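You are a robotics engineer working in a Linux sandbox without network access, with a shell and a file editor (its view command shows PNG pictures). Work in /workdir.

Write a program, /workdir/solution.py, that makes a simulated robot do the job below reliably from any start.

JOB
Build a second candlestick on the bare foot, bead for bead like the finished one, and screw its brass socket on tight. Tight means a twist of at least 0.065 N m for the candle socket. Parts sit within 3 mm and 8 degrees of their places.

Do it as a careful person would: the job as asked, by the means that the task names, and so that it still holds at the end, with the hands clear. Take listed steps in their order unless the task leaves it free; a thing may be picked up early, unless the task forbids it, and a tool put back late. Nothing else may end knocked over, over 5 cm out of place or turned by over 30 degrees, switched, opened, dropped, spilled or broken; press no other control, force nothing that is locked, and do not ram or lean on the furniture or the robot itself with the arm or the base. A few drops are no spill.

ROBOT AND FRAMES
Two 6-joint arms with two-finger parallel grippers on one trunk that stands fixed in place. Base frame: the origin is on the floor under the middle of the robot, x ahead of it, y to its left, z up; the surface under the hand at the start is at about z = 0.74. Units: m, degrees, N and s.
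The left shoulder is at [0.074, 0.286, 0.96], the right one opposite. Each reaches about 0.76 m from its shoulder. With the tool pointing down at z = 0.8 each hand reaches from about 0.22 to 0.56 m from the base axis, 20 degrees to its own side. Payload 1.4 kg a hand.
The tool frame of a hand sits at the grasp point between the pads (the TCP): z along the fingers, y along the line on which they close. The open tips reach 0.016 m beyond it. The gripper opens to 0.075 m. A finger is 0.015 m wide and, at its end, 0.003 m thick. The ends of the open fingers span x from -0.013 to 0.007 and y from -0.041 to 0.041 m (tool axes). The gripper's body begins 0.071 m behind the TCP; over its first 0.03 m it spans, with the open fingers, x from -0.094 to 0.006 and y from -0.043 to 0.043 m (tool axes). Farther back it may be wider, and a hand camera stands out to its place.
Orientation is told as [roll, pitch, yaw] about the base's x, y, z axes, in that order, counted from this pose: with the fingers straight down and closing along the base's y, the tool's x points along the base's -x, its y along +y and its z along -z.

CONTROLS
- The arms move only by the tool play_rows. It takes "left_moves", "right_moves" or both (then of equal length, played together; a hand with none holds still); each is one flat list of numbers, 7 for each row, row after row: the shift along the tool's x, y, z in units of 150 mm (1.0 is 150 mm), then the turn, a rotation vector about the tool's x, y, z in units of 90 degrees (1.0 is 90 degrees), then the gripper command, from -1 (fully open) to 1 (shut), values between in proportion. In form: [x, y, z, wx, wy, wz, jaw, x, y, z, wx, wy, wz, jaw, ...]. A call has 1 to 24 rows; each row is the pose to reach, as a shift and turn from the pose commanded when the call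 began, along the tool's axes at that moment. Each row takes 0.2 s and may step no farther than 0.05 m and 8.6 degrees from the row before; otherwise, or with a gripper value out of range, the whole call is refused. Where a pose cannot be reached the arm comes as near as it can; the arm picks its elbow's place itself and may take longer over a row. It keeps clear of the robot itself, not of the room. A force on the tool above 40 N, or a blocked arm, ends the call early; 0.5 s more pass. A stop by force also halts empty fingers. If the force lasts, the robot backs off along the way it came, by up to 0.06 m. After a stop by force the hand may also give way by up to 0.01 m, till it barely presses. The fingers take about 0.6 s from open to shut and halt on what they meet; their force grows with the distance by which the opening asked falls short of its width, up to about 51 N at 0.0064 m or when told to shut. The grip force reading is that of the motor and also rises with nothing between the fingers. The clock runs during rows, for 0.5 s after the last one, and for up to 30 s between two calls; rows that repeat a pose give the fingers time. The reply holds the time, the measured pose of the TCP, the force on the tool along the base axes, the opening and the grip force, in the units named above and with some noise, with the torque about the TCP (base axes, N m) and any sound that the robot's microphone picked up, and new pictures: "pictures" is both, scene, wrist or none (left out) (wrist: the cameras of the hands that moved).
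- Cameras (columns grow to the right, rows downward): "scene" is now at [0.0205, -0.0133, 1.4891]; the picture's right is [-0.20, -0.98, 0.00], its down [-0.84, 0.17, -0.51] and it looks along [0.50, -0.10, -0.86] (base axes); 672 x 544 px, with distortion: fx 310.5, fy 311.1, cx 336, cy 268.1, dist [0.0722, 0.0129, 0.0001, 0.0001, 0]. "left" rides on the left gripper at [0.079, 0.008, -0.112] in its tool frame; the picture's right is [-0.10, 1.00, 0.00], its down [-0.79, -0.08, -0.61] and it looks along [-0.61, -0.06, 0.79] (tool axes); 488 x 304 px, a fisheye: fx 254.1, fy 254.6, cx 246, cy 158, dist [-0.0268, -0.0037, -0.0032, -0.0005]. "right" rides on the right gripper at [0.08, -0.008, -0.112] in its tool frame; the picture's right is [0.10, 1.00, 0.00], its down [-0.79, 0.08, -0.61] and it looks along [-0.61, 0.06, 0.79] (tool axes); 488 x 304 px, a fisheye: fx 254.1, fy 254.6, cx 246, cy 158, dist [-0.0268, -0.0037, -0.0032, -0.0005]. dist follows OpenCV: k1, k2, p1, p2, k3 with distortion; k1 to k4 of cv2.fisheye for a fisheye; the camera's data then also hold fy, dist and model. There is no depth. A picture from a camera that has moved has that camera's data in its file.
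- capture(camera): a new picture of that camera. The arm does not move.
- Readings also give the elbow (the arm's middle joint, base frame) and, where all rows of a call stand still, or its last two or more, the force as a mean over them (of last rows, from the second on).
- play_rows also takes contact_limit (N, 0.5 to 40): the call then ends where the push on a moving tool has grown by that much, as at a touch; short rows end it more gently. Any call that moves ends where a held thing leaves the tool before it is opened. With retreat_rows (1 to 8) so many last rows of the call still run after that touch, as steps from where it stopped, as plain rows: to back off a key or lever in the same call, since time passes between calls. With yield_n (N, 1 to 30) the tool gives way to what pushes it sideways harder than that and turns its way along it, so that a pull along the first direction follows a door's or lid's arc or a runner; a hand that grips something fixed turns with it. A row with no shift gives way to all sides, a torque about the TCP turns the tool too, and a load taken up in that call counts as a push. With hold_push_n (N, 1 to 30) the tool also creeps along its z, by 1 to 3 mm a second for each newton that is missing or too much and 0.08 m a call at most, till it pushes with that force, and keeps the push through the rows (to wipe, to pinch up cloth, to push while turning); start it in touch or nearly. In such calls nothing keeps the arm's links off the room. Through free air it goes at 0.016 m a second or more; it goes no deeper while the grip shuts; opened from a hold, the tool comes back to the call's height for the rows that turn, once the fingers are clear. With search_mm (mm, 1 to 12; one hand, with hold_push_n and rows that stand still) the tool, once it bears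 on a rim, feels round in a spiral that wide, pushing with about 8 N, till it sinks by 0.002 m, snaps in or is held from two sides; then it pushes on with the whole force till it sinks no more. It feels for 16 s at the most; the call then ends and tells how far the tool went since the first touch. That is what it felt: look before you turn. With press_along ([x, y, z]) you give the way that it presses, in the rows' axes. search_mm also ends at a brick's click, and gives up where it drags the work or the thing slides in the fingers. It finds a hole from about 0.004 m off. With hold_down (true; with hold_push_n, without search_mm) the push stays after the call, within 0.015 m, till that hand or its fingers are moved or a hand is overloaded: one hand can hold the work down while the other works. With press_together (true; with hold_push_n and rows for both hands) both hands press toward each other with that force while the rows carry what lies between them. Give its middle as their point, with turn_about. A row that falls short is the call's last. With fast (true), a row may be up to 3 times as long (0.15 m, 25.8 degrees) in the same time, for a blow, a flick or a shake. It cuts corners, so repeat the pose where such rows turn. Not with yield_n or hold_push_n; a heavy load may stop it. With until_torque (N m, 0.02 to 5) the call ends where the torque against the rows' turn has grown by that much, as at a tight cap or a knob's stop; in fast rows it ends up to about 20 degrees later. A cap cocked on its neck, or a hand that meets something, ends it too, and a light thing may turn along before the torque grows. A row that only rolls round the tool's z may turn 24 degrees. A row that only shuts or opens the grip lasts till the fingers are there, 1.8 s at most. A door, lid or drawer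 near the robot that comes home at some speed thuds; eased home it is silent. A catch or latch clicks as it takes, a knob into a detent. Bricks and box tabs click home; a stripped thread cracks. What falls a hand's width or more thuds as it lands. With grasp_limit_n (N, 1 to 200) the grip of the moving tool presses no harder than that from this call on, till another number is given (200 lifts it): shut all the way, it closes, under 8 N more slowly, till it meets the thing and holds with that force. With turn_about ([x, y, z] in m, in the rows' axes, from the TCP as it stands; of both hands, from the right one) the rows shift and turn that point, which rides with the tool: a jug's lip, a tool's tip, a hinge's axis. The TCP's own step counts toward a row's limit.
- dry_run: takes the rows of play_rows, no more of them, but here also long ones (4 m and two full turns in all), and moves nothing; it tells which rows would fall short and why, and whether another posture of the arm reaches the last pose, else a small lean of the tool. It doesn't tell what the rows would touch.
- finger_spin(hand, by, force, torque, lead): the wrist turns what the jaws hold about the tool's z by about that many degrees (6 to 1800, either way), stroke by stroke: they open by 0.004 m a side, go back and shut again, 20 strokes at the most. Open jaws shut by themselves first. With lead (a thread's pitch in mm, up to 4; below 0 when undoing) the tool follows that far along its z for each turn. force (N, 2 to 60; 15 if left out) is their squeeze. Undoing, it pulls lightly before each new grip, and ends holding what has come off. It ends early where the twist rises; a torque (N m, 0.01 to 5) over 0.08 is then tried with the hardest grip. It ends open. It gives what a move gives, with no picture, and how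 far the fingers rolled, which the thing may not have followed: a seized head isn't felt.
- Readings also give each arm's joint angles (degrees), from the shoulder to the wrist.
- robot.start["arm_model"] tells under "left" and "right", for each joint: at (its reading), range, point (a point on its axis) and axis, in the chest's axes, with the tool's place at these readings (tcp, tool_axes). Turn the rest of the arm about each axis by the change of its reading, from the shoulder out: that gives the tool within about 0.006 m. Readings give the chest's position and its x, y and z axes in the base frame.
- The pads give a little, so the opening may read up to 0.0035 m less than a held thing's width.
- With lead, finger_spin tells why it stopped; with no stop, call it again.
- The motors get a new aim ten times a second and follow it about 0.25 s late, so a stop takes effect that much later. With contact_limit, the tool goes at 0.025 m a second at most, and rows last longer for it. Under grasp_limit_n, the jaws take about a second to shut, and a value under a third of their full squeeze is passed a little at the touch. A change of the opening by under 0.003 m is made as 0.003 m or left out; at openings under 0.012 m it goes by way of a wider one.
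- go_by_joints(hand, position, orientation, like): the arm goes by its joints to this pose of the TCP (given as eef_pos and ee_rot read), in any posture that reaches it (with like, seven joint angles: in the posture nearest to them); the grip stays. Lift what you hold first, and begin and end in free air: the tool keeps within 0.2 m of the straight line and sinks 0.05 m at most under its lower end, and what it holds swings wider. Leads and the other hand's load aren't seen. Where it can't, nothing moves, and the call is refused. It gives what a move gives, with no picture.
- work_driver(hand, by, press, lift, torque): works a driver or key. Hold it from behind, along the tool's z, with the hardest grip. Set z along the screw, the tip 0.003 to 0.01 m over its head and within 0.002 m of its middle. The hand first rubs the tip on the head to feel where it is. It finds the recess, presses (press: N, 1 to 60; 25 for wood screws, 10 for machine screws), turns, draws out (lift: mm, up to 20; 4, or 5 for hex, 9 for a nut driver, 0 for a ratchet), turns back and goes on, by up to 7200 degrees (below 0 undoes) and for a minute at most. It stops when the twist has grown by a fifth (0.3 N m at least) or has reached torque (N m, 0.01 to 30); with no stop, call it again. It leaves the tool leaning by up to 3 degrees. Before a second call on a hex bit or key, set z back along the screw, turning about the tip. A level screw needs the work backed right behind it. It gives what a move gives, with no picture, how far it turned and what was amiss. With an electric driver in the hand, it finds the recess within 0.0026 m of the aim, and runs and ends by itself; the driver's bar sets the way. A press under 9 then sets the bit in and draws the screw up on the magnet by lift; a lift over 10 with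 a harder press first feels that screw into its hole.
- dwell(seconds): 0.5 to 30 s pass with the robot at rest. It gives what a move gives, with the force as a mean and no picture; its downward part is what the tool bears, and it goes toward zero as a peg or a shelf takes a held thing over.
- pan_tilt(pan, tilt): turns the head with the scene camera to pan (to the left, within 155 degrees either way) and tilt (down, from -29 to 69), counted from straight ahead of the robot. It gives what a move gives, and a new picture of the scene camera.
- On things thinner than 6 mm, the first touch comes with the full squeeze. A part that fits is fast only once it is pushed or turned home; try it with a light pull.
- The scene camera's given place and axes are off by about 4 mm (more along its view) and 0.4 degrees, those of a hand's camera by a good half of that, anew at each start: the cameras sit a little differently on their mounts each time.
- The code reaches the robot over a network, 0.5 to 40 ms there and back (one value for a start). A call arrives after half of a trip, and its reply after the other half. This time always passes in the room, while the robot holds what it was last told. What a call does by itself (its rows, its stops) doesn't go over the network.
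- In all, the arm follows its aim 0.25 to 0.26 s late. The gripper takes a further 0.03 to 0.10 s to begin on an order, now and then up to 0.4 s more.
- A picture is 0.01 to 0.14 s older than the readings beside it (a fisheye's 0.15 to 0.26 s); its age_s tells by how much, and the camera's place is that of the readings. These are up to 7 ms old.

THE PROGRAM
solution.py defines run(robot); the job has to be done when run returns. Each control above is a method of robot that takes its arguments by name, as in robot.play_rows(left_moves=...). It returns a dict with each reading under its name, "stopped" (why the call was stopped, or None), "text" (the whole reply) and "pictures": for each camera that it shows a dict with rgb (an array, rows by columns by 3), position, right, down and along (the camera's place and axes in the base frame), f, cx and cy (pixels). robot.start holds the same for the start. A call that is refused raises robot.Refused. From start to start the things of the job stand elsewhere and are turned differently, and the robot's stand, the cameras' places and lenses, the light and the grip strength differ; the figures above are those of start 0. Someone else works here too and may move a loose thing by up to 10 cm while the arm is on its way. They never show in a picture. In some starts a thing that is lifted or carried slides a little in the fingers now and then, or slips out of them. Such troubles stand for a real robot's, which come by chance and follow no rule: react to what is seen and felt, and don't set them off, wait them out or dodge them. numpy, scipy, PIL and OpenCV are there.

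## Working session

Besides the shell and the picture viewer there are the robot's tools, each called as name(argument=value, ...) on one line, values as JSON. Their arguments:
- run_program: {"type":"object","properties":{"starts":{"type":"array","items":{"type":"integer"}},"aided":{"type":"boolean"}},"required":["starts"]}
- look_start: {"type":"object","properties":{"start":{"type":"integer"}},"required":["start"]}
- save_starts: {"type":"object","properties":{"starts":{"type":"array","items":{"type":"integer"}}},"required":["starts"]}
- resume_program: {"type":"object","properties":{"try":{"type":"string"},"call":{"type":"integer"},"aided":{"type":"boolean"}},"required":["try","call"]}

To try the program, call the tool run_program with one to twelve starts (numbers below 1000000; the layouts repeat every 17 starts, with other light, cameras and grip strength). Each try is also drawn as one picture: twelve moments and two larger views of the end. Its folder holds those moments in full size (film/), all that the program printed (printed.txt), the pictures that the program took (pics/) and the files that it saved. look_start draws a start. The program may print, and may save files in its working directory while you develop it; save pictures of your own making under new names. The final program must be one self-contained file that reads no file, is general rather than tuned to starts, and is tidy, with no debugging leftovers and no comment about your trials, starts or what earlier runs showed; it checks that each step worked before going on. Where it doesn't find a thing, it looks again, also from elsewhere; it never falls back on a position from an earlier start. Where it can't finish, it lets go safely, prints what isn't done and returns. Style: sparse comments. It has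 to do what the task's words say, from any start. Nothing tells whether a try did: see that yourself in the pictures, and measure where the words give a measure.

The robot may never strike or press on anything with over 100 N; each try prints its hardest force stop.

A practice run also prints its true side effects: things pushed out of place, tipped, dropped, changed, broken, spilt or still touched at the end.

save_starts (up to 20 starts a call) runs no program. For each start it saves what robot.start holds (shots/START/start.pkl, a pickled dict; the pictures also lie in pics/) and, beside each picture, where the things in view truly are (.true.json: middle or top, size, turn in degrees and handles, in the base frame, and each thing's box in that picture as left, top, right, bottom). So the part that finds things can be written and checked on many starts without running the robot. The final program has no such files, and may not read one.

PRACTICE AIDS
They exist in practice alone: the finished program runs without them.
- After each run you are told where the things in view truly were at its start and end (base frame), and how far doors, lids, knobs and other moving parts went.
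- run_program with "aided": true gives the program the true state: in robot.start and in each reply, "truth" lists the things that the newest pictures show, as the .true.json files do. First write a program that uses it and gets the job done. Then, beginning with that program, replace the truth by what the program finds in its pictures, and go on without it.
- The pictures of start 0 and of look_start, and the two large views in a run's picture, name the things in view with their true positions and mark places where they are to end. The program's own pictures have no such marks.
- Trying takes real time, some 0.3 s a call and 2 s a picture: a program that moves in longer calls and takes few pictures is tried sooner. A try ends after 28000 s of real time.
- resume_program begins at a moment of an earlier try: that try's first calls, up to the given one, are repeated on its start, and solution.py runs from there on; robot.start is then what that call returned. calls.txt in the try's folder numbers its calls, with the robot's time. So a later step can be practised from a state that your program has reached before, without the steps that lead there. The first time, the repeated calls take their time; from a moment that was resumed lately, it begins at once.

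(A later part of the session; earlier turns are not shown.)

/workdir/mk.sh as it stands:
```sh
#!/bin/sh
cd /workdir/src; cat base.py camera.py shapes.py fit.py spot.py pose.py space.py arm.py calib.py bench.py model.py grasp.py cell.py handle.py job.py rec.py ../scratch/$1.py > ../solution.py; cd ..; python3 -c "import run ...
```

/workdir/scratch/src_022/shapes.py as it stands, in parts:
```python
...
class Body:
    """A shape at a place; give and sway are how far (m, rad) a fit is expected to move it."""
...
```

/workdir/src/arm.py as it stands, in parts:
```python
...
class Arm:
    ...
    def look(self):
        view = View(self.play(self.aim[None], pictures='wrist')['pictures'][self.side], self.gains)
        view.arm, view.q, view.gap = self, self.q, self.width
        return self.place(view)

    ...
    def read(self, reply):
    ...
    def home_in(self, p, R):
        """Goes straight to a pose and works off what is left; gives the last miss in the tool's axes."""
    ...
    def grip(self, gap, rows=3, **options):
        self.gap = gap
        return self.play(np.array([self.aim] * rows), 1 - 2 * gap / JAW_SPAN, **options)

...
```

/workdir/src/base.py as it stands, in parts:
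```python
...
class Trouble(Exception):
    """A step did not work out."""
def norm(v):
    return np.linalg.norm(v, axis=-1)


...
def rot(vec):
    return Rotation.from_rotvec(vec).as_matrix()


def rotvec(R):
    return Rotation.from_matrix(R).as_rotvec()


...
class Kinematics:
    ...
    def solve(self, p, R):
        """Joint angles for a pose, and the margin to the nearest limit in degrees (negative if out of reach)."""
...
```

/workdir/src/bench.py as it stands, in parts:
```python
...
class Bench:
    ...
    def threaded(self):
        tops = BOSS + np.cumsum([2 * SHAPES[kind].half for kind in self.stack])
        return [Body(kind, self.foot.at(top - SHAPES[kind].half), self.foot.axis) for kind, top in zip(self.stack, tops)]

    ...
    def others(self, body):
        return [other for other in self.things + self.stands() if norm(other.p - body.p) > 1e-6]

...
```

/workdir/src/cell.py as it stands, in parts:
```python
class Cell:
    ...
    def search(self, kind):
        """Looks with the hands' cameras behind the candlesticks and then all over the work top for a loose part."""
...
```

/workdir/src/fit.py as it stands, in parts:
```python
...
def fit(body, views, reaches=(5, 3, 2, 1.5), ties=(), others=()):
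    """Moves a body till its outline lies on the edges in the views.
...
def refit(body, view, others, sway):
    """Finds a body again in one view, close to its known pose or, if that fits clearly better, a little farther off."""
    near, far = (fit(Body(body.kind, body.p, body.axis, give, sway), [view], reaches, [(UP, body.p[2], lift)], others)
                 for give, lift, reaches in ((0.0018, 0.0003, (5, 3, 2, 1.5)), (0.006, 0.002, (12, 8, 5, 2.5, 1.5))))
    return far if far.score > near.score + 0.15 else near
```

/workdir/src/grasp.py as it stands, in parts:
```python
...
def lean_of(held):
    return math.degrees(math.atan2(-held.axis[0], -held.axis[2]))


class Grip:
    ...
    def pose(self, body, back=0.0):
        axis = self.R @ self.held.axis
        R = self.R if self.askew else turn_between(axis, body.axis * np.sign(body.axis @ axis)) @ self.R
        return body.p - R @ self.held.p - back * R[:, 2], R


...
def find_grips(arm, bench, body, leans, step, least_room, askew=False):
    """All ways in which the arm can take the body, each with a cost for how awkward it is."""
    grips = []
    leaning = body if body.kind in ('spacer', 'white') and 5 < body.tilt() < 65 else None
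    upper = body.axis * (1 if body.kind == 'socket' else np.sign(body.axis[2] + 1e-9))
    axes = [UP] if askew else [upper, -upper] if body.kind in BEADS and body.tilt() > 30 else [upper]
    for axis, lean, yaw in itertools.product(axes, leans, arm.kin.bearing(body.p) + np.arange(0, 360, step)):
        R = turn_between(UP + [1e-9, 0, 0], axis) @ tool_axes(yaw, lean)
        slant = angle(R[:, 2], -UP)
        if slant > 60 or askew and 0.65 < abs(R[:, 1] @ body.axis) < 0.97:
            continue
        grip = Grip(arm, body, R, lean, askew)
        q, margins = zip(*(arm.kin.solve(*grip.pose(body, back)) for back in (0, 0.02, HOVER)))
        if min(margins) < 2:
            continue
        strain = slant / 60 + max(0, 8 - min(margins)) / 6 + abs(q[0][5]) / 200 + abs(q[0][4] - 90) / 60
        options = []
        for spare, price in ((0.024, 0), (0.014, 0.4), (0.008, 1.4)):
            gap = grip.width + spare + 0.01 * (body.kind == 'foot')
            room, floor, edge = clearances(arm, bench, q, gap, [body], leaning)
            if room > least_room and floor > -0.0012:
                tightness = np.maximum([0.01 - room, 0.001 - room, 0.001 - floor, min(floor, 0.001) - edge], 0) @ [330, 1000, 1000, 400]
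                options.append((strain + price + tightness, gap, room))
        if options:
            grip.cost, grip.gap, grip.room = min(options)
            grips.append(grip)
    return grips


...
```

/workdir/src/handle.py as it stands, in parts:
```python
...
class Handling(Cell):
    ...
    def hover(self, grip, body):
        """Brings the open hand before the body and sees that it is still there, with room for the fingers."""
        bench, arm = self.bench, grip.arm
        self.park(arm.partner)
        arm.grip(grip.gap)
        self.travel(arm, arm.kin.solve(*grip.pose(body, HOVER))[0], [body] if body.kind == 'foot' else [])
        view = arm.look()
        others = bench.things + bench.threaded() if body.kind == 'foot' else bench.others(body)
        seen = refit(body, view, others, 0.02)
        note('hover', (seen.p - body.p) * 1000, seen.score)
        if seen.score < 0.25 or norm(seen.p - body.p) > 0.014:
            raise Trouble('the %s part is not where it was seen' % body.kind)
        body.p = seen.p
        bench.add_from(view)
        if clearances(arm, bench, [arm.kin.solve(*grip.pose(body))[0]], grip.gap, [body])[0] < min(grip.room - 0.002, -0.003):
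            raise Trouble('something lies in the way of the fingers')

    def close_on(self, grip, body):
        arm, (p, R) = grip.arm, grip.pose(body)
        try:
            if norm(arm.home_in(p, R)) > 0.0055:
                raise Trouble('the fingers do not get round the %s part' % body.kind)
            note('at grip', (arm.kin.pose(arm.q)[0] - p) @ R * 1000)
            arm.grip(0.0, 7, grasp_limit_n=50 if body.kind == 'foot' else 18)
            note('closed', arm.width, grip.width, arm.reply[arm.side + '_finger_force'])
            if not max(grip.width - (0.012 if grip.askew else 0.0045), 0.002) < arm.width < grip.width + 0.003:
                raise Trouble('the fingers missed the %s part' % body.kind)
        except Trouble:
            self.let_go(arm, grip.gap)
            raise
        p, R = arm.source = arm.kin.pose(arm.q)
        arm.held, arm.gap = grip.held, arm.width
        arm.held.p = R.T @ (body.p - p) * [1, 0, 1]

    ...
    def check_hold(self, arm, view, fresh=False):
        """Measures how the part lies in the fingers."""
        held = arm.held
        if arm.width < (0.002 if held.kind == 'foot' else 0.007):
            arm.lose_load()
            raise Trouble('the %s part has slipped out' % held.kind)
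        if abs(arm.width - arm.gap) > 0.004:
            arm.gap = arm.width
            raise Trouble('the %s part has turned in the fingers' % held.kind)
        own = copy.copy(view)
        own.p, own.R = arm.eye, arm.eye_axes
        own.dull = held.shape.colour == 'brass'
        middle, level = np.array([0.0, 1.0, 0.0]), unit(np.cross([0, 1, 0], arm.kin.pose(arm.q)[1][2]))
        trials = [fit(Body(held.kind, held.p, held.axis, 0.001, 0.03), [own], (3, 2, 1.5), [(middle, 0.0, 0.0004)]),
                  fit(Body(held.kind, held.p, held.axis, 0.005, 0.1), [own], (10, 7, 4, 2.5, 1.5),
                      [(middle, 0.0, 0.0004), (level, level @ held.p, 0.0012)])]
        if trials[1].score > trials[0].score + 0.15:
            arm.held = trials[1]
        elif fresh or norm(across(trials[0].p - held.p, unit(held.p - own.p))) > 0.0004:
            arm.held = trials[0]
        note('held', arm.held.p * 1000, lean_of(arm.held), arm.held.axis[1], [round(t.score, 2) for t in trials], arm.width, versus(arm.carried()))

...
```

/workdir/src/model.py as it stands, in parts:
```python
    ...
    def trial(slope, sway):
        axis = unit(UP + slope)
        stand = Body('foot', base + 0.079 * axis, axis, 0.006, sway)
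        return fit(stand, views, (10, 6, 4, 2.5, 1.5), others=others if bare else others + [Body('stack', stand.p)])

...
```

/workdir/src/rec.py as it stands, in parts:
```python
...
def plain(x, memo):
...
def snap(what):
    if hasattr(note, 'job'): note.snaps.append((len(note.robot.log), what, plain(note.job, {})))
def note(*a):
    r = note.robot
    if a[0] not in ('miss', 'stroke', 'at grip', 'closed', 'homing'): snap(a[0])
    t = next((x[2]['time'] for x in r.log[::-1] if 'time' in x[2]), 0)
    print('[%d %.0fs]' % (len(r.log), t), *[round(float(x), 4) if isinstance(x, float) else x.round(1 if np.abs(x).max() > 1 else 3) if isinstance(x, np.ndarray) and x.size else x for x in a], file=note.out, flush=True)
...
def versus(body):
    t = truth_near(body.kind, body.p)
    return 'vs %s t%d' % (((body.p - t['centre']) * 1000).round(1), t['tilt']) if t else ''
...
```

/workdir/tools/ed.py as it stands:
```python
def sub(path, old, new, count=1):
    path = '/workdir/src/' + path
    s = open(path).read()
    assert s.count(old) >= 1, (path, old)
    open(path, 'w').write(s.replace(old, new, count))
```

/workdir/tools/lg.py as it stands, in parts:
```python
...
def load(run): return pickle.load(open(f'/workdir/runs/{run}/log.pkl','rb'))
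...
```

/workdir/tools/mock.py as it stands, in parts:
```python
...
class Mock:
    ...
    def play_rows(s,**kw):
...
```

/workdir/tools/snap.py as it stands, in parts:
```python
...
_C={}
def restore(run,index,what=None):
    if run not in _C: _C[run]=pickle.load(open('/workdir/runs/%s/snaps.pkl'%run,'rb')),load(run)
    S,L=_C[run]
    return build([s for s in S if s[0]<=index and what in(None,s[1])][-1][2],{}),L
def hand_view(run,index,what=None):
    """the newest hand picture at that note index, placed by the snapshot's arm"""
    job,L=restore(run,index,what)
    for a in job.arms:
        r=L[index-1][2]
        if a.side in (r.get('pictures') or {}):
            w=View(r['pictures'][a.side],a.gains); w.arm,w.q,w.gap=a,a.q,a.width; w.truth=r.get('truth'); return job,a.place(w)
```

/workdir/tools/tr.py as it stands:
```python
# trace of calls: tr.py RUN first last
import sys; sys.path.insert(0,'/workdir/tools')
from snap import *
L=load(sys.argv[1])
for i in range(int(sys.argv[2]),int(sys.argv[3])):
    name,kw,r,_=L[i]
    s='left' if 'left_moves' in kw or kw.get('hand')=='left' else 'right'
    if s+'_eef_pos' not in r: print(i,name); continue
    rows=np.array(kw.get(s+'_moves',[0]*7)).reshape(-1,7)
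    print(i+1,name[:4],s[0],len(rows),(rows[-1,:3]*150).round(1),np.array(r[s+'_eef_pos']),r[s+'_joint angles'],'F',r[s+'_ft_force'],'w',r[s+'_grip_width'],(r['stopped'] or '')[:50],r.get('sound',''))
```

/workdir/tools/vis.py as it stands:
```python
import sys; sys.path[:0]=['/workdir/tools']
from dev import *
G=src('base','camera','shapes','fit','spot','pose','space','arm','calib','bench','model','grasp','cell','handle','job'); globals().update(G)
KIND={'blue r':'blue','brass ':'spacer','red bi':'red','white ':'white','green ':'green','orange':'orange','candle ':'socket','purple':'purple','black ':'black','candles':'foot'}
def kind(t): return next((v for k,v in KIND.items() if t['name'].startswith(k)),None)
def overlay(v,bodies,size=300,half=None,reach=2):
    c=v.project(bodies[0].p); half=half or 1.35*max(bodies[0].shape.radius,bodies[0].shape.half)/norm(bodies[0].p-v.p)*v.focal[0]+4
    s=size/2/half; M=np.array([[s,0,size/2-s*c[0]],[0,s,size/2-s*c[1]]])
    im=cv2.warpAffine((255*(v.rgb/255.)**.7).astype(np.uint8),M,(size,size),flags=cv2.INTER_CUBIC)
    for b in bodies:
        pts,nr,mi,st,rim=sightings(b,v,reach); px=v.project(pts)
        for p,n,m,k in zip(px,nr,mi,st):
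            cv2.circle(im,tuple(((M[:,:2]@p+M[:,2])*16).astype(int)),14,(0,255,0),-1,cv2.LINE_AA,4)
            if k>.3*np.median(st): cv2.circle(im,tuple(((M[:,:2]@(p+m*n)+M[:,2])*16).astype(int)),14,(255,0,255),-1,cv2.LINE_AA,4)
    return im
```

View /tmp/v.png

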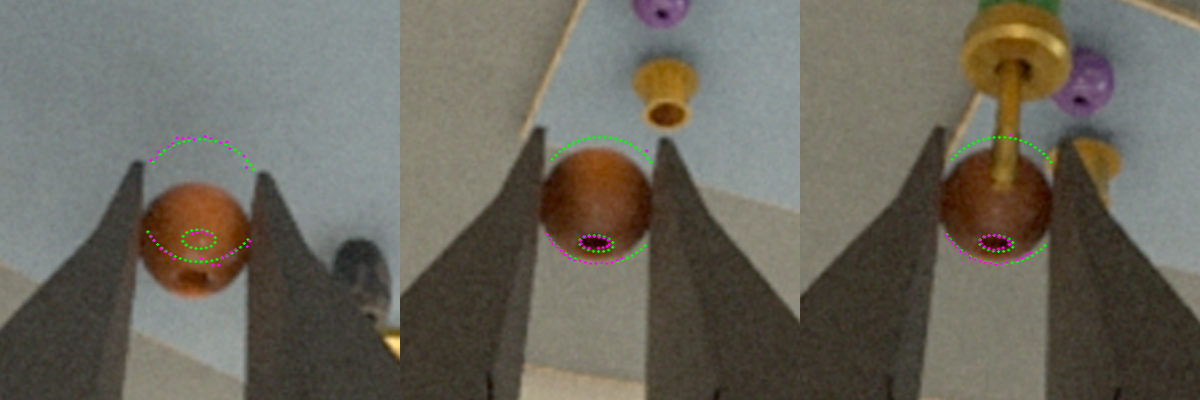

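```bash
cd /workdir && python3 tools/tr.py 029_start304 399 411 | cut -c1-190; python3 - <<'E'
import sys; sys.path.insert(0,'/workdir/tools')
from snap import *
L=load('029_start304')
for i in list(range(376,413)):
    T=[t for t in L[i][2].get('truth') or [] if t['name'].startswith('orange')]
    print(i+1,[(t['centre'],t['tilt']) for t in T],end='; ')
E
grep -n "" runs/029_start304/notes.txt | cut -c1-170 | awk -F'[][ ]' '$2>=370 && $2<=410'
```

```text
400 play l 24 [  75.8  408.  -288.5] [0.352 0.479 1.015] [-30.9, 6.4, 0.0, 89.8, 63.3, 90.3, -2.9] F [4.0, 1.6, 1.1] w 0.0478  
401 play l 5 [111.7  60.2 -25.4] [0.222 0.481 1.003] [-47.2, -6.7, 0.0, 104.7, 71.5, 87.2, -16.5] F [3.6, 2.1, 2.1] w 0.0478  
402 play r 3 [0. 0. 0.] [ 0.221 -0.48   1.002] [-47.5, -6.4, 0.0, 104.7, 71.8, 86.5, -17.2] F [3.1, -2.2, 0.9] w 0.0511  
403 play r 24 [-113.4  437.5  139.2] [ 0.542 -0.16   0.896] [15.8, 44.5, 0.0, 62.0, 52.6, 87.6, -4.7] F [-8.5, -3.0, -1.9] w 0.0511  
404 play r 13 [  0.9 239.6  88.3] [0.496 0.074 0.821] [40.0, 63.5, 0.0, 45.3, 45.0, 88.0, 0.5] F [-6.3, -5.8, 0.1] w 0.0511  
405 play r 1 [0. 0. 0.] [0.496 0.074 0.821] [40.0, 63.5, 0.0, 45.3, 45.0, 88.0, 0.5] F [-4.5, -5.6, 1.0] w 0.0511  
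406 play r 10 [12.1 -1.9 44.7] [0.51  0.086 0.787] [40.1, 74.3, 0.0, 31.6, 47.7, 88.0, 0.4] F [-9.8, -8.7, 3.3] w 0.0508  
407 play r 3 [-4.1 -0.3  2. ] [0.512 0.086 0.781] [39.9, 76.2, 0.0, 29.1, 48.6, 87.9, 0.5] F [-2.1, -1.7, 4.0] w 0.0511  
408 play r 7 [0. 0. 0.] [0.513 0.088 0.781] [40.0, 75.8, 0.0, 30.0, 47.7, 88.0, 0.5] F [-8.9, -7.3, 3.9] w 0.0244  
409 play r 11 [-23.3  -0.1 -73.2] [0.499 0.072 0.821] [39.7, 68.1, 0.0, 35.8, 51.9, 87.9, 0.4] F [6.6, 4.3, -0.5] w 0.0244  
410 play r 1 [0. 0. 0.] [0.499 0.072 0.821] [39.7, 68.1, 0.0, 35.8, 51.9, 87.9, 0.4] F [5.6, 6.2, 0.1] w 0.0244  
411 play r 24 [ 206.9 -131.8 -283.9] [ 0.352 -0.226  0.992] [13.6, -7.6, 0.0, 109.8, 52.2, 88.5, -0.8] F [4.4, 2.0, 2.7] w 0.0244  
377 [([0.516, 0.067, 0.761], 0)]; 378 [([0.516, 0.067, 0.761], 0)]; 379 [([0.516, 0.067, 0.761], 0)]; 380 [([0.516, 0.067, 0.761], 0)]; 381 [([0.516, 0.067, 0.761], 0)]; 382 [([0.516, 0.067, 0.761], 0)]; 383 [([0.516, 0.067, 0.761], 0)]; 384 [([0.516, 0.067, 0.761], 0)]; 385 [([0.516, 0.067, 0.761], 0)]; 386 [([0.516, 0.067, 0.761], 0)]; 387 [([0.516, 0.067, 0.761], 0)]; 388 [([0.516, 0.067, 0.761], 0)]; 389 [([0.516, 0.067, 0.761], 0)]; 390 [([0.516, 0.067, 0.761], 0)]; 391 [([0.516, 0.067, 0.761], 0)]; 392 [([0.516, 0.067, 0.761], 0)]; 393 [([0.516, 0.067, 0.761], 0)]; 394 [([0.516, 0.067, 0.761], 0)]; 395 [([0.516, 0.067, 0.761], 0)]; 396 [([0.516, 0.067, 0.761], 0)]; 397 [([0.516, 0.067, 0.761], 0)]; 398 [([0.516, 0.067, 0.761], 0)]; 399 [([0.516, 0.067, 0.761], 0)]; 400 [([0.516, 0.067, 0.761], 0)]; 401 [([0.516, 0.067, 0.761], 0)]; 402 [([0.516, 0.067, 0.761], 0)]; 403 [([0.516, 0.067, 0.761], 0)]; 404 [([0.516, 0.067, 0.761], 0)]; 405 [([0.516, 0.067, 0.761], 0)]; 406 [([0.516, 0.067, 0.761], 0)]; 407 [([0.516, 0.067, 0.761], 0)]; 408 [([0.516, 0.068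, 0.761], 0)]; 409 [([0.507, 0.06, 0.798], 2)]; 410 [([0.507, 0.06, 0.798], 2)]; 411 [([0.364, -0.226, 0.975], 0)]; 412 [([0.365, -0.226, 0.975], 0)]; 413 [([0.365, -0.226, 0.975], 0)]; 190:[371 843s] TROUBLE the right arm was stopped: stopped in row 3 (right hand): the force on the tool passed its limit at 40 N (the readings are from after the stop); th
191:[376 856s] examined orange 1 [0.513 0.072 0.761] 0.0007 0.7566 vs [-3.3  4.8  0. ] t0
192:[376 856s] grip orange right 20 False 0.05 0.8364 1.916
193:[382 874s] hover [4.  3.  0.2] 0.8498
194:[383 877s] homing [ 6.  -2.4  6.9] [-0.2  1.4 -1.   0.8 -0.1 -0.1]
195:[384 878s] homing [-0.1 -1.8  0.5] [-0.2 -0.2  0.5 -0.4 -0.1  0. ]
196:[387 882s] homing [-4.9 -0.1  2. ] [-0.3  0.9 -1.6 -0.3 -0.9 -0. ]
197:[393 890s] TROUBLE the right arm was stopped: stopped in row 3 (right hand): the force on the tool passed its limit at 40 N (the readings are from after the stop); th
198:[399 904s] examined orange 1 [0.513 0.071 0.761] 0.0014 0.8122 vs [-3.4  4.4 -0. ] t0
199:[399 904s] grip orange right 20 False 0.05 0.8028 1.919
200:[405 922s] hover [4.1 3.  0.2] 0.7437
201:[406 925s] homing [ 0.6 -0.3  6.9] [-0.   1.6 -1.7  0.1 -0.  -0.1]
202:[407 926s] homing [-0.098 -0.265  0.593] [-0.1 -0.4  0.9 -0.7 -0.2 -0.1]
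203:[407 926s] at grip [ 0.098  0.265 -0.593]
204:[408 930s] closed 0.0244 0.026 14.6
205:[410 933s] held [ 1.5 -0.1  8.1] 20.1716 -0.0007 [0.18, 0.22] 0.0244 vs [-6.4  0.3  1.9] t2
```

```bash
cd /workdir && python3 tools/tr.py 029_start304 382 393 | cut -c1-190; cat > scratch/g2.py <<'E'
import sys,glob,os,re; sys.path.insert(0,'/workdir/tools')
from snap import *
out=[]
for d in sorted(glob.glob('runs/02[5-9]*')):
    run=os.path.basename(d)
    if not os.path.exists(d+'/log.pkl'): continue
    L=load(run); lines=open(d+'/notes.txt').read().split('\n')
    for k,l in enumerate(lines):
        m=re.match(r'\[(\d+) \d+s\] grip (\w+) (\w+) (-?\d+)',l)
        if m: g=m.groups()
        m=re.match(r'\[(\d+) \d+s\] closed',l)
        if m:
            q=L[int(m.group(1))-1][2][g[2]+'_joint angles']
            nx=lines[k+1]; sc=re.search(r'\[([0-9.]+), ([0-9.]+)\]',nx)
            out.append((q[3],run,g[1],g[2],g[3],sc.groups() if sc else nx[-60:]))
q=np.array([o[0] for o in out]); print(len(q),np.histogram(q,[0,25,30,35,40,45,50,60,70,90,180]))
for o in sorted(out)[:45]: print(o)
E
python3 scratch/g2.py
```

```text
383 play r 12 [11.7 -4.7 43.8] [0.514 0.089 0.79 ] [39.9, 74.7, 0.0, 30.6, 47.3, 87.7, 0.4] F [-9.8, -6.7, 3.6] w 0.0508  
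384 play r 3 [-6.9  3.7  2.9] [0.511 0.088 0.781] [40.1, 76.2, 0.0, 29.1, 48.5, 87.9, 0.4] F [-3.4, -3.2, 6.4] w 0.0508  
385 play r 3 [ -8.4  -5.1 -16.8] [0.51  0.085 0.782] [40.0, 74.3, 0.0, 32.7, 46.9, 88.1, 0.4] F [-27.0, -22.8, 0.4] w 0.0508  
386 play r 3 [14.9 -2.6 -4.1] [0.497 0.071 0.763] [40.0, 76.3, 0.0, 31.8, 50.8, 88.7, 0.4] F [8.1, 7.3, -1.5] w 0.0511  
387 play r 3 [-1.7  6.  15.5] [0.509 0.084 0.781] [40.1, 75.0, 0.0, 31.2, 48.3, 88.6, 0.4] F [-7.7, -6.3, 1.5] w 0.0511  
388 play r 3 [-1.1  0.   4.1] [0.509 0.084 0.777] [40.1, 75.4, 0.0, 31.4, 47.8, 88.6, 0.4] F [8.7, 6.6, 0.8] w 0.0511 stopped in row 3 (right hand): the force on the to 
389 go_b r 1 [0 0 0] [0.512 0.086 0.778] [40.1, 76.2, 0.0, 29.8, 48.0, 88.6, 0.4] F [6.8, 4.9, 1.7] w 0.0508  
390 go_b l 1 [0 0 0] [0.221 0.48  1.003] [-47.3, -6.8, 0.0, 104.9, 71.6, 87.1, -16.8] F [-0.3, 0.3, -0.1] w 0.0478  
391 play r 3 [-5.8 -0.1 -1.5] [0.517 0.09  0.793] [40.1, 75.1, 0.0, 29.2, 47.7, 88.6, 0.4] F [-2.0, -1.7, 1.2] w 0.0511  
392 play r 4 [0. 0. 0.] [0.516 0.089 0.79 ] [40.1, 75.0, 0.0, 29.9, 47.6, 88.6, 0.4] F [-6.9, -6.4, 0.2] w 0.0511  
393 play r 11 [-17.3   1.8 -70. ] [0.5   0.074 0.835] [40.0, 64.6, 0.0, 39.8, 49.3, 88.6, 0.3] F [8.5, 7.3, 0.7] w 0.0511  
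416 (array([  0,   1,   3,   8,  15,  36,  52,  32, 131, 138]), array([  0,  25,  30,  35,  40,  45,  50,  60,  70,  90, 180]))
(28.1, '025_start7', 'white', 'right', '20', ('0.51', '0.61'))
(30.0, '029_start304', 'orange', 'right', '20', ('0.18', '0.22'))
(34.9, '027_start2', 'white', 'right', '40', ('0.44', '0.48'))
(34.9, '029_start310', 'white', 'right', '-20', ('0.44', '0.42'))
(35.0, '026_start14', 'white', 'left', '-20', ('0.5', '0.5'))
(35.1, '027_start15', 'spacer', 'left', '-5', ('0.91', '0.87'))
(36.2, '029_start307', 'spacer', 'right', '0', ('0.73', '0.75'))
(37.9, '027_start1', 'spacer', 'right', '0', ('0.72', '0.83'))
(38.7, '025_start4', 'white', 'right', '-20', ('0.49', '0.49'))
(39.3, '027_start8', 'foot', 'left', '30', ('0.98', '0.96'))
(39.3, '029_start303', 'white', 'left', '-20', ('0.38', '0.49'))
(39.9, '025_start7', 'green', 'right', '-10', ('0.74', '0.75'))
(40.2, '025_start3', 'orange', 'right', '50', ('0.81', '0.84'))
(40.3, '029_start308', 'white', 'right', '40', ('0.47', '0.59'))
(41.3, '025_start8', 'socket', 'right', '20', ('0.92', '0.81'))
(41.3, '027_start3', 'foot', 'left', '20', ('0.96', '0.97'))
(41.8, '025_start0', 'socket', 'right', '50', ('0.75', '0.77'))
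(42.0, '025_start6', 'green', 'left', '0', ('0.8', '0.85'))
(42.3, '026_start12', 'spacer', 'left', '20', ('0.8', '0.86'))
(42.3, '029_start309', 'foot', 'left', '20', ('0.89', '0.9'))
(42.4, '029_start311', 'spacer', 'left', '20', 'g left the tool; the commanded pose is now the measured one ')
(42.6, '029_start301', 'spacer', 'left', '20', ('0.81', '0.8'))
(43.3, '027_start5', 'spacer', 'left', '20', ('0.7', '0.83'))
(43.4, '027_start5', 'foot', 'right', '30', ('0.96', '0.97'))
(43.6, '029_start311', 'foot', 'right', '30', ('0.94', '0.94'))
(43.8, '027_start15', 'socket', 'right', '0', '[399 912s] TROUBLE the fingers missed the socket part ')
(44.7, '029_start311', 'spacer', 'left', '20', ('0.74', '0.76'))
(45.1, '025_start0', 'red', 'left', '0', ('0.66', '0.65'))
(45.1, '027_start15', 'socket', 'right', '0', ('0.95', '0.76'))
(45.5, '026_start10', 'blue', 'left', '0', ('0.57', '0.58'))
(45.7, '029_start310', 'spacer', 'right', '-10', ('0.43', '0.51'))
(46.1, '025_start8', 'socket', 'right', '0', '[315 723s] TROUBLE the fingers missed the socket part ')
(46.1, '029_start304', 'spacer', 'right', '50', ('0.61', '0.62'))
(46.3, '029_start307', 'white', 'right', '0', ('0.64', '0.67'))
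(46.8, '029_start310', 'blue', 'right', '0', ('0.55', '0.59'))
(47.2, '027_start3', 'spacer', 'left', '0', ('0.64', '0.82'))
(47.3, '026_start14', 'red', 'left', '0', ('0.64', '0.66'))
(47.4, '026_start11', 'white', 'right', '20', ('0.65', '0.66'))
(47.5, '025_start4', 'spacer', 'right', '20', ('0.82', '0.84'))
(47.5, '027_start5', 'green', 'right', '0', ('0.84', '0.82'))
(47.6, '027_start9', 'red', 'left', '0', ('0.52', '0.6'))
(47.6, '028_start215', 'white', 'right', '20', ('0.6', '0.61'))
(47.7, '025_start0', 'orange', 'left', '0', ('0.76', '0.82'))
(47.7, '025_start8', 'blue', 'right', '0', ('0.63', '0.63'))
(47.8, '025_start0', 'spacer', 'left', '0', ('0.77', '0.84'))
```

```bash
cd /workdir && cat > scratch/v3.py <<'E'
import sys,glob,os,re; sys.path.insert(0,'/workdir/tools')
from snap import *
import snap
n=0
for d in sorted(glob.glob('runs/'+sys.argv[1])):
    run=os.path.basename(d); snap._C.clear()
    for l in open(d+'/notes.txt'):
        m=re.match(r'\[(\d+) \d+s\] held .*\[([0-9.]+), ([0-9.]+)\]',l)
        if not m: continue
        sc=max(float(m.group(2)),float(m.group(3)))
        if sc>0.55: continue
        n+=1
        job,view=hand_view(run,int(m.group(1)),'held'); arm=view.arm; held=arm.held
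        own=copy.copy(view); own.p,own.R=arm.eye,arm.eye_axes; own.dull=held.shape.colour=='brass'
        middle=np.array([0,1.,0])
        T=[fit(Body(held.kind,held.p+[dx,0,0],held.axis,0.004,0.1),[own],(7,4,2.5,1.5),[(middle,0,0.0004)]) for dx in (-0.008,0,0.008)]
        t=max(T,key=lambda t:t.score)
        if t.score>sc+0.1: print(run,m.group(1),held.kind,sc,round(t.score,2),held.p*1000,(t.p-held.p)*1000,round(lean_of(t)-lean_of(held)))
print(n)
E
python3 scratch/v3.py '02[79]*'
```

```text
027_start3 450 orange 0.33 0.49 [1.615 0.06  8.537] [-1.475  0.34   2.524] 4
027_start5 239 white 0.21 0.36 [ 1.32   0.091 10.892] [ 0.048  0.352 -5.663] -2
029_start304 410 orange 0.22 0.65 [ 1.47  -0.141  8.102] [-11.21   -0.074   1.119] 0
029_start304 413 orange 0.38 0.67 [-1.778 -0.187  0.026] [-7.504  0.001  8.823] -2
029_start304 415 orange 0.35 0.59 [-1.778 -0.187  0.026] [-7.523 -0.134  8.865] -1
029_start304 419 orange 0.36 0.61 [-1.778 -0.187  0.026] [-7.565 -0.107  8.956] -2
029_start304 421 orange 0.43 0.58 [-1.778 -0.187  0.026] [-7.221 -0.088  8.421] -3
029_start305 157 spacer 0.53 0.67 [ 0.247  0.059 12.814] [-1.756  0.207  3.041] -1
029_start307 299 spacer 0.46 0.57 [-3.081  0.046 12.005] [ 0.216  0.077 -0.467] 3
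029_start309 239 spacer 0.47 0.64 [-0.02  -0.025 11.793] [-1.184 -0.044  1.86 ] -1
029_start310 131 spacer 0.51 0.67 [ 2.28  -0.126 11.553] [-1.904  0.117  2.355] 1
029_start310 138 spacer 0.39 0.53 [ 0.204  0.156 12.823] [-2.172  0.129  2.867] 0
110
```

```bash
cd /workdir && cat > /tmp/p1.py <<'E'
import sys; sys.path.insert(0,'/workdir/tools')
from ed import sub
sub('handle.py',"""        if trials[1].score > trials[0].score + 0.15:
            arm.held = trials[1]
""","""        score = max(trial.score for trial in trials)
        for shift in (-0.008, 0.008) if score < 0.55 else ():
            astray = fit(Body(held.kind, held.p + [shift, 0, 0], held.axis, 0.004, 0.1), [own], (7, 4, 2.5, 1.5), [(middle, 0.0, 0.0004)])
            if astray.score > score + 0.2 and norm(astray.p - held.p) > 0.005:
                arm.held = astray
                raise Trouble('the %s part lies badly in the fingers' % held.kind)
        if trials[1].score > trials[0].score + 0.15:
            arm.held = trials[1]
""")
sub('handle.py',"""    def close_on(self, grip, body):
        arm, (p, R) = grip.arm, grip.pose(body)
        try:
            if norm(arm.home_in(p, R)) > 0.0055:
                raise Trouble('the fingers do not get round the %s part' % body.kind)
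            note('at grip', (arm.kin.pose(arm.q)[0] - p) @ R * 1000)
""","""    def reach_round(self, grip, body):
        \"\"\"Brings the open fingers round the body, and once more if the camera shows it clearly off the pads.\"\"\"
        for first in (True, False):
            if norm(grip.arm.home_in(*grip.pose(body))) > 0.0055:
                raise Trouble('the fingers do not get round the %s part' % body.kind)
            seen = refit(body, grip.arm.look(), self.bench.others(body), 0.02) if first else body
            note('at grip', (seen.p - body.p) @ grip.R * 1000, seen.score, versus(seen))
            if seen.score < 0.45 or not 0.003 < norm(seen.p - body.p) < 0.014:
                return
            body.p = seen.p

    def close_on(self, grip, body):
        arm = grip.arm
        try:
            self.reach_round(grip, body)
""")
sub('handle.py',"""        others = bench.things + bench.threaded() if body.kind == 'foot' else bench.others(body)
        seen = refit(body, view, others, 0.02)
""","""        seen = refit(body, view, bench.others(body), 0.02)
""")
sub('grasp.py',"""        strain = slant / 60 + max(0, 8 - min(margins)) / 6 + abs(q[0][5]) / 200 + abs(q[0][4] - 90) / 60
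""","""        strain = slant / 60 + max(0, 8 - min(margins)) / 6 + max(0, 42 - q[0][2]) / 2.5 + abs(q[0][5]) / 200 + abs(q[0][4] - 90) / 60
""")
E
python3 /tmp/p1.py && ./mk.sh e14; python3 tools/tr.py 029_start303 60 78 | cut -c1-230; grep -v homing runs/029_start303/notes.txt | cut -c1-220 | sed -n 4,22p
```

```text
61 play r 1 [0. 0. 0.] [ 0.509 -0.096  0.94 ] [19.7, 29.5, 0.0, 80.7, 38.5, 68.0, -31.2] F [7.8, 3.1, 1.2] w 0.0751  
62 play r 3 [0. 0. 0.] [ 0.51  -0.096  0.94 ] [19.6, 29.5, 0.0, 80.7, 38.3, 67.9, -31.2] F [7.4, 3.3, 0.0] w 0.0389  
63 play r 14 [-14.9  -3.9  81. ] [ 0.551 -0.049  0.912] [26.4, 43.8, 0.0, 63.3, 39.1, 88.4, 2.6] F [-8.0, -4.7, -2.2] w 0.0389  
64 play r 1 [0. 0. 0.] [ 0.551 -0.049  0.912] [26.4, 43.8, 0.0, 63.3, 39.1, 88.5, 2.6] F [-7.6, -4.7, -1.9] w 0.0389  
65 play r 11 [-6.7  0.  46. ] [ 0.569 -0.04   0.873] [26.5, 50.9, 0.0, 59.5, 35.8, 88.6, 2.9] F [-8.3, -4.8, -0.3] w 0.0389  
66 play r 3 [ -8.1  -3.3 -12.9] [ 0.572 -0.04   0.875] [26.3, 50.8, 0.0, 59.3, 35.7, 88.4, 2.8] F [-1.3, 0.4, -0.5] w 0.0389  
67 play r 3 [-1.4 -0.5  0. ] [ 0.574 -0.038  0.877] [26.3, 50.8, 0.0, 59.3, 35.0, 88.5, 2.8] F [0.8, 0.9, 0.2] w 0.0389  
68 play r 3 [10.9  1.4 -2.4] [ 0.574 -0.038  0.877] [26.4, 50.8, 0.0, 59.2, 35.1, 88.5, 2.8] F [3.5, 1.5, -0.7] w 0.0389  
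69 play r 3 [ 1.3 -1.6 -0.2] [ 0.571 -0.04   0.875] [26.3, 50.8, 0.0, 59.3, 35.8, 88.4, 2.8] F [-0.6, -0.9, -0.2] w 0.0389  
70 play r 3 [ 0.4  0.1 -0. ] [ 0.571 -0.04   0.875] [26.3, 50.8, 0.0, 59.3, 35.8, 88.4, 2.8] F [0.4, -0.3, -0.9] w 0.0389  
71 play r 3 [ 0.6  0.2 -0.2] [ 0.571 -0.04   0.875] [26.3, 50.8, 0.0, 59.2, 35.9, 88.4, 2.8] F [4.1, 1.5, 0.4] w 0.0389  
72 play r 7 [0. 0. 0.] [ 0.57  -0.04   0.875] [26.3, 50.8, 0.0, 59.4, 36.0, 88.5, 2.8] F [-4.4, -2.0, -1.3] w 0.0052  
73 play r 16 [-54.6   4.1 -52.1] [ 0.568 -0.042  0.925] [26.2, 51.5, 0.0, 46.1, 49.8, 88.5, 2.8] F [-11.4, -6.3, -9.3] w 0.0052  
74 play r 1 [0. 0. 0.] [ 0.568 -0.042  0.925] [26.2, 51.5, 0.0, 46.1, 49.8, 88.5, 2.8] F [-11.0, -5.9, -8.6] w 0.0052  
75 play r 24 [-193.6  205.1 -206. ] [0.524 0.151 1.068] [45.7, 47.1, 0.0, 39.0, 31.1, 94.0, -7.8] F [-3.5, -3.6, -6.8] w 0.0052 stopped in row 24 (right hand): the arm was blocke 
76 go_b r 1 [0 0 0] [0.519 0.145 1.035] [45.7, 48.6, 0.0, 39.8, 34.3, 93.9, -7.7] F [3.1, 2.8, -3.5] w 0.0052  
77 go_b l 1 [0 0 0] [0.22  0.479 1.002] [-47.4, -7.0, 0.0, 105.2, 71.6, 86.8, -17.0] F [1.1, 0.2, 0.8] w 0.0751  
78 play r 1 [0. 0. 0.] [0.52  0.146 1.033] [45.7, 48.7, 0.0, 40.3, 33.7, 93.9, -7.7] F [4.6, 4.6, -3.2] w 0.0052  
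[61 146s] stand [ 0.574 -0.047  0.834] 0.2406 0.861 vs [-2.2 -2.5 -0. ] t0
[61 146s] grip foot right 30 False 0.039 0.5444 7.2511
[64 152s] hover [-1.7 -0.4 -0.2] 0.8864
[71 162s] at grip [-0.396 -0.654  0.486]
[72 164s] closed 0.0052 0.005 52.5
[74 168s] held [13.   0.  28.4] 28.9878 -0.0015 [0.92, 0.94] 0.0052 vs [-2.7 -3.3  0.6] t1
[77 176s] TROUBLE the right arm was stopped: stopped in row 24 (right hand): the arm was blocked; the commanded pose is now the measured one 
[78 177s] held [14.2  0.1 28. ] 34.0953 -0.0025 [0.92, 0.93] 0.0052 vs [ 0.3 -1.8  0.4] t21
[80 184s] set down 2.6574 [0.308 0.206 0.855] 0.0
[81 185s] held [14.2  0.1 28. ] 34.0953 -0.0025 [0.88, 0.88] 0.0052 vs [-0.  -0.6  0.5] t2
[82 189s] down [-2.2  1.  -0.2] vs [-0.4 -0.2 -1.2] t1
[92 212s] stand [0.306 0.21  0.825] 0.2197 0.8171 vs [-0.8 -0.3  0.6] t0
[99 228s] examined blue 2 [ 0.273 -0.207  0.757] 46.1006 0.721 vs [-3.7 -0.4 -0.4] t45
[99 228s] grip blue right 40 False 0.057 0.5161 5.0906
[102 237s] hover [0.431 0.117 0.088] 0.7108
[106 243s] at grip [-0.881 -0.512  0.668]
[107 247s] closed 0.0322 0.033 14.5
[109 250s] held [2.  0.1 6.4] 40.3799 0.0007 [0.65, 0.66] 0.0322 vs [-3.7 -1.1  1.4] t45
[111 258s] set down 0.3582 [ 0.289 -0.033  0.76 ] 0.0
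```

```bash
cd /workdir && python3 - <<'E'
import sys; sys.path.insert(0,'/workdir/tools')
from snap import *
job,L=restore('029_start303',74,'held'); a=job.arms[1]
print(a.aim,a.motor,a.q)
rows=np.array(L[74][1]['right_moves']).reshape(-1,7)
p0,R0=a.plain.pose(a.aim)
for r in rows[::3].tolist()+[rows[-1].tolist()]:
    r=np.array(r); p=p0+R0@r[:3]*.15; R=R0@rot(r[3:6]*math.pi/2); print(p,a.plain.solve(p,R))
print(L[74][2]['text'][:900]); print(job.bench.model.p)
for k in (73,74,75): print([(t['name'][:20],t['centre'],t['tilt']) for t in L[k][2]['truth'] if 'andlest' in t['name']])
E
```

```text
[26.304 51.346 42.642 48.399 88.412  2.769] [26.244 51.554 46.068 49.73  88.49   2.809] [26.151 52.18  46.402 50.124 88.526  2.815]
[ 0.584 -0.033  0.961] (array([26.443, 50.25 , 42.845, 47.78 , 88.666,  2.581]), 8.540052242741126)
[ 0.587 -0.029  0.994] (array([26.86 , 46.963, 43.456, 45.923, 89.428,  2.016]), 8.84550244206443)
[ 0.59  -0.005  1.023] (array([29.136, 45.772, 42.35 , 42.246, 90.335,  0.588]), 8.292608737509369)
[0.59  0.029 1.061] (array([32.347, 44.744, 40.606, 37.206, 91.488, -1.373]), 7.42056672038882)
[0.584 0.061 1.1  ] (array([35.446, 43.769, 38.932, 32.405, 92.577, -3.269]), 6.583354037883566)
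[0.574 0.09  1.139] (array([38.454, 42.842, 37.317, 27.817, 93.609, -5.111]), 5.775982262722266)
[0.559 0.115 1.178] (array([41.387, 41.957, 35.752, 23.419, 94.59 , -6.907]), 4.993538097109749)
[0.541 0.138 1.217] (array([44.259, 41.109, 34.23 , 19.19 , 95.524, -8.664]), 4.232272248625435)
[0.527 0.15  1.242] (array([46.147, 40.563, 33.235, 16.457, 96.124, -9.816]), 3.7348834620674722)
time: 174.6
left_eef_pos: [0.2199, 0.4792, 1.0019]
left_ee_rot: [0.0, -10.6, 30.1]
left_ft_force: [0.0, 0.9, 0.2]
left_torque: [0.03, 0.0, -0.01]
left_grip_width: 0.0751
left_finger_force: 0.1
left_joint angles: [-47.4, -7.0, 0.0, 105.2, 71.6, 86.8, -17.0]
left_elbow: [0.052, 0.291, 1.2221]
right_eef_pos: [0.5242, 0.1506, 1.0682]
right_ee_rot: [-18.5, -61.3, 62.1]
right_ft_force: [-3.5, -3.6, -6.8]
right_torque: [-0.06, 0.16, -0.01]
right_grip_width: 0.0052
right_finger_force: 51.9
right_joint angles: [45.7, 47.1, 0.0, 39.0, 31.1, 94.0, -7.8]
right_elbow: [0.209, -0.1469, 1.1401]
right joints allow a turn about the tool's z of: [120.0, -110.0]
chest position: [-0.0002, -0.0001, 0.96]
chest axes: [[1.0, -0.0001, -0.0001], [0.0001, 1.0, 0.0], [0.0001, 0.0, 1.0]]
head pan, tilt: [0.0, 58.0]
stops so far: 1
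stopped in row 24 (right hand): the arm was blocked; the commanded pose is now the me
[0.518 0.121 0.834]
[('candlestick foot', [0.572, -0.047, 0.883], 1), ('finished candlestick', [0.518, 0.122, 0.848], 0)]
[('candlestick foot', [0.545, 0.152, 1.022], 26), ('finished candlestick', [0.518, 0.122, 0.848], 0)]
[('candlestick foot', [0.538, 0.144, 0.989], 21), ('finished candlestick', [0.518, 0.121, 0.849], 0)]
```

```bash
cd /workdir && python3 - <<'E'
import sys; sys.path.insert(0,'/workdir/tools')
from snap import *
L=load('029_start303')
print(L[74][2]['text'][860:1500]); print({k:v for k,v in L[74][1].items() if k!='right_moves'})
rows=np.array(L[74][1]['right_moves']).reshape(-1,7)
open('scratch/e16.py','w').write('''

ROWS = np.array(%r)
def experiment(robot):
    Ra = [Rotation.from_rotvec(r[3:6] * math.pi / 2).as_matrix() for r in ROWS]
    p0, R0 = np.zeros(3), np.eye(3)
    for k in range(0, 24, 4):
        rows = [[*(R0.T @ (ROWS[j, :3] - p0)), *(rotvec(R0.T @ Ra[j]) / (math.pi / 2)), ROWS[j, 6]] for j in range(k, k + 4)]
        r = robot.play_rows(right_moves=np.ravel(rows).tolist())
        p0, R0 = ROWS[k + 3, :3], Ra[k + 3]
        print(k + 4, r['right_eef_pos'], r['right_joint angles'], r['right_ft_force'], r['stopped'], [(t['centre'], t['tilt']) for t in r['truth'] if 'andlest' in t['name']])
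        if r['stopped']: break
''' % rows.round(6).tolist())
E
sed -n 72,77p runs/029_start303/calls.txt | cut -c1-150; ./mk.sh e16
```

```text
locked; the commanded pose is now the measured one
{}
72 168.4 s play_rows
73 174.6 s play_rows
74 175.4 s go_by_joints
75 176.1 s go_by_joints
76 176.9 s play_rows
77 182.8 s play_rows
```

resume_program(try="029_start303", call=72, aided=true)

```text
start 303: the program ran to its end; ended at 172 s after 2 calls; force stops 0; side effects: cs foot is still touched; cs foot does not stay where it was left; picture: runs/030_start303/film.png
truly, at the start (base frame, m): candlestick foot middle [0.576, -0.045, 0.834], turned 79.0 degrees; blue round bead middle [0.277, -0.207, 0.757], turned 83.0 degrees; brass spacer bead middle [0.396, 0.109, 0.755], turned 121.0 degrees; red bicone bead middle [0.398, -0.04, 0.762], turned 155.0 degrees; white disc bead middle [0.381, -0.174, 0.756], turned 102.0 degrees; green barrel bead middle [0.475, -0.215, 0.764], turned 85.0 degrees; brass spacer bead middle [0.442, -0.152, 0.755], turned -85.0 degrees; orange round bead middle [0.577, -0.229, 0.761], turned 69.0 degrees; candle socket middle [0.508, -0.161, 0.769], turned -68.0 degrees; purple round bead middle [0.421, -0.284, 0.764], turned -88.0 degrees; black barrel bead middle [0.47, 0.03, 0.764], turned -88.0 degrees; finished candlestick middle [0.518, 0.122, 0.848], turned -88.0 degrees; blue project board middle [0.473, -0.07, 0.745], turned -88.0 degrees
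truly, at the end (base frame, m): candlestick foot middle [0.57, -0.011, 0.9], turned 84.0 degrees; blue round bead middle [0.277, -0.207, 0.757], turned 83.0 degrees; brass spacer bead middle [0.396, 0.109, 0.755], turned 121.0 degrees; red bicone bead middle [0.398, -0.04, 0.762], turned 155.0 degrees; white disc bead middle [0.381, -0.174, 0.756], turned 102.0 degrees; green barrel bead middle [0.475, -0.215, 0.764], turned 85.0 degrees; brass spacer bead middle [0.442, -0.152, 0.755], turned -85.0 degrees; orange round bead middle [0.577, -0.229, 0.761], turned 69.0 degrees; candle socket middle [0.508, -0.161, 0.769], turned -68.0 degrees; finished candlestick middle [0.518, 0.122, 0.848], turned -88.0 degrees; black barrel bead middle [0.47, 0.03, 0.764], turned -88.0 degrees; blue project board middle [0.473, -0.07, 0.745], turned -88.0 degrees; purple round bead middle [0.421, -0.284, 0.764], turned -88.0 degrees
4 [0.5691, -0.0408, 0.9296] [26.4, 51.5, 0.0, 45.3, 50.1, 88.6, 2.7] [1.7, -0.1, -7.7] None [([0.572, -0.047, 0.885], 1), ([0.518, 0.122, 0.848], 0)]
8 [0.5648, -0.0052, 0.9436] [30.1, 51.1, 0.0, 44.3, 47.6, 89.5, 1.0] [-1.9, -1.6, -4.1] stopped in row 4 (right hand): the arm was blocked; the commanded pose is now the measured one [([0.571, -0.011, 0.901], 3), ([0.518, 0.122, 0.848], 0)]
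```

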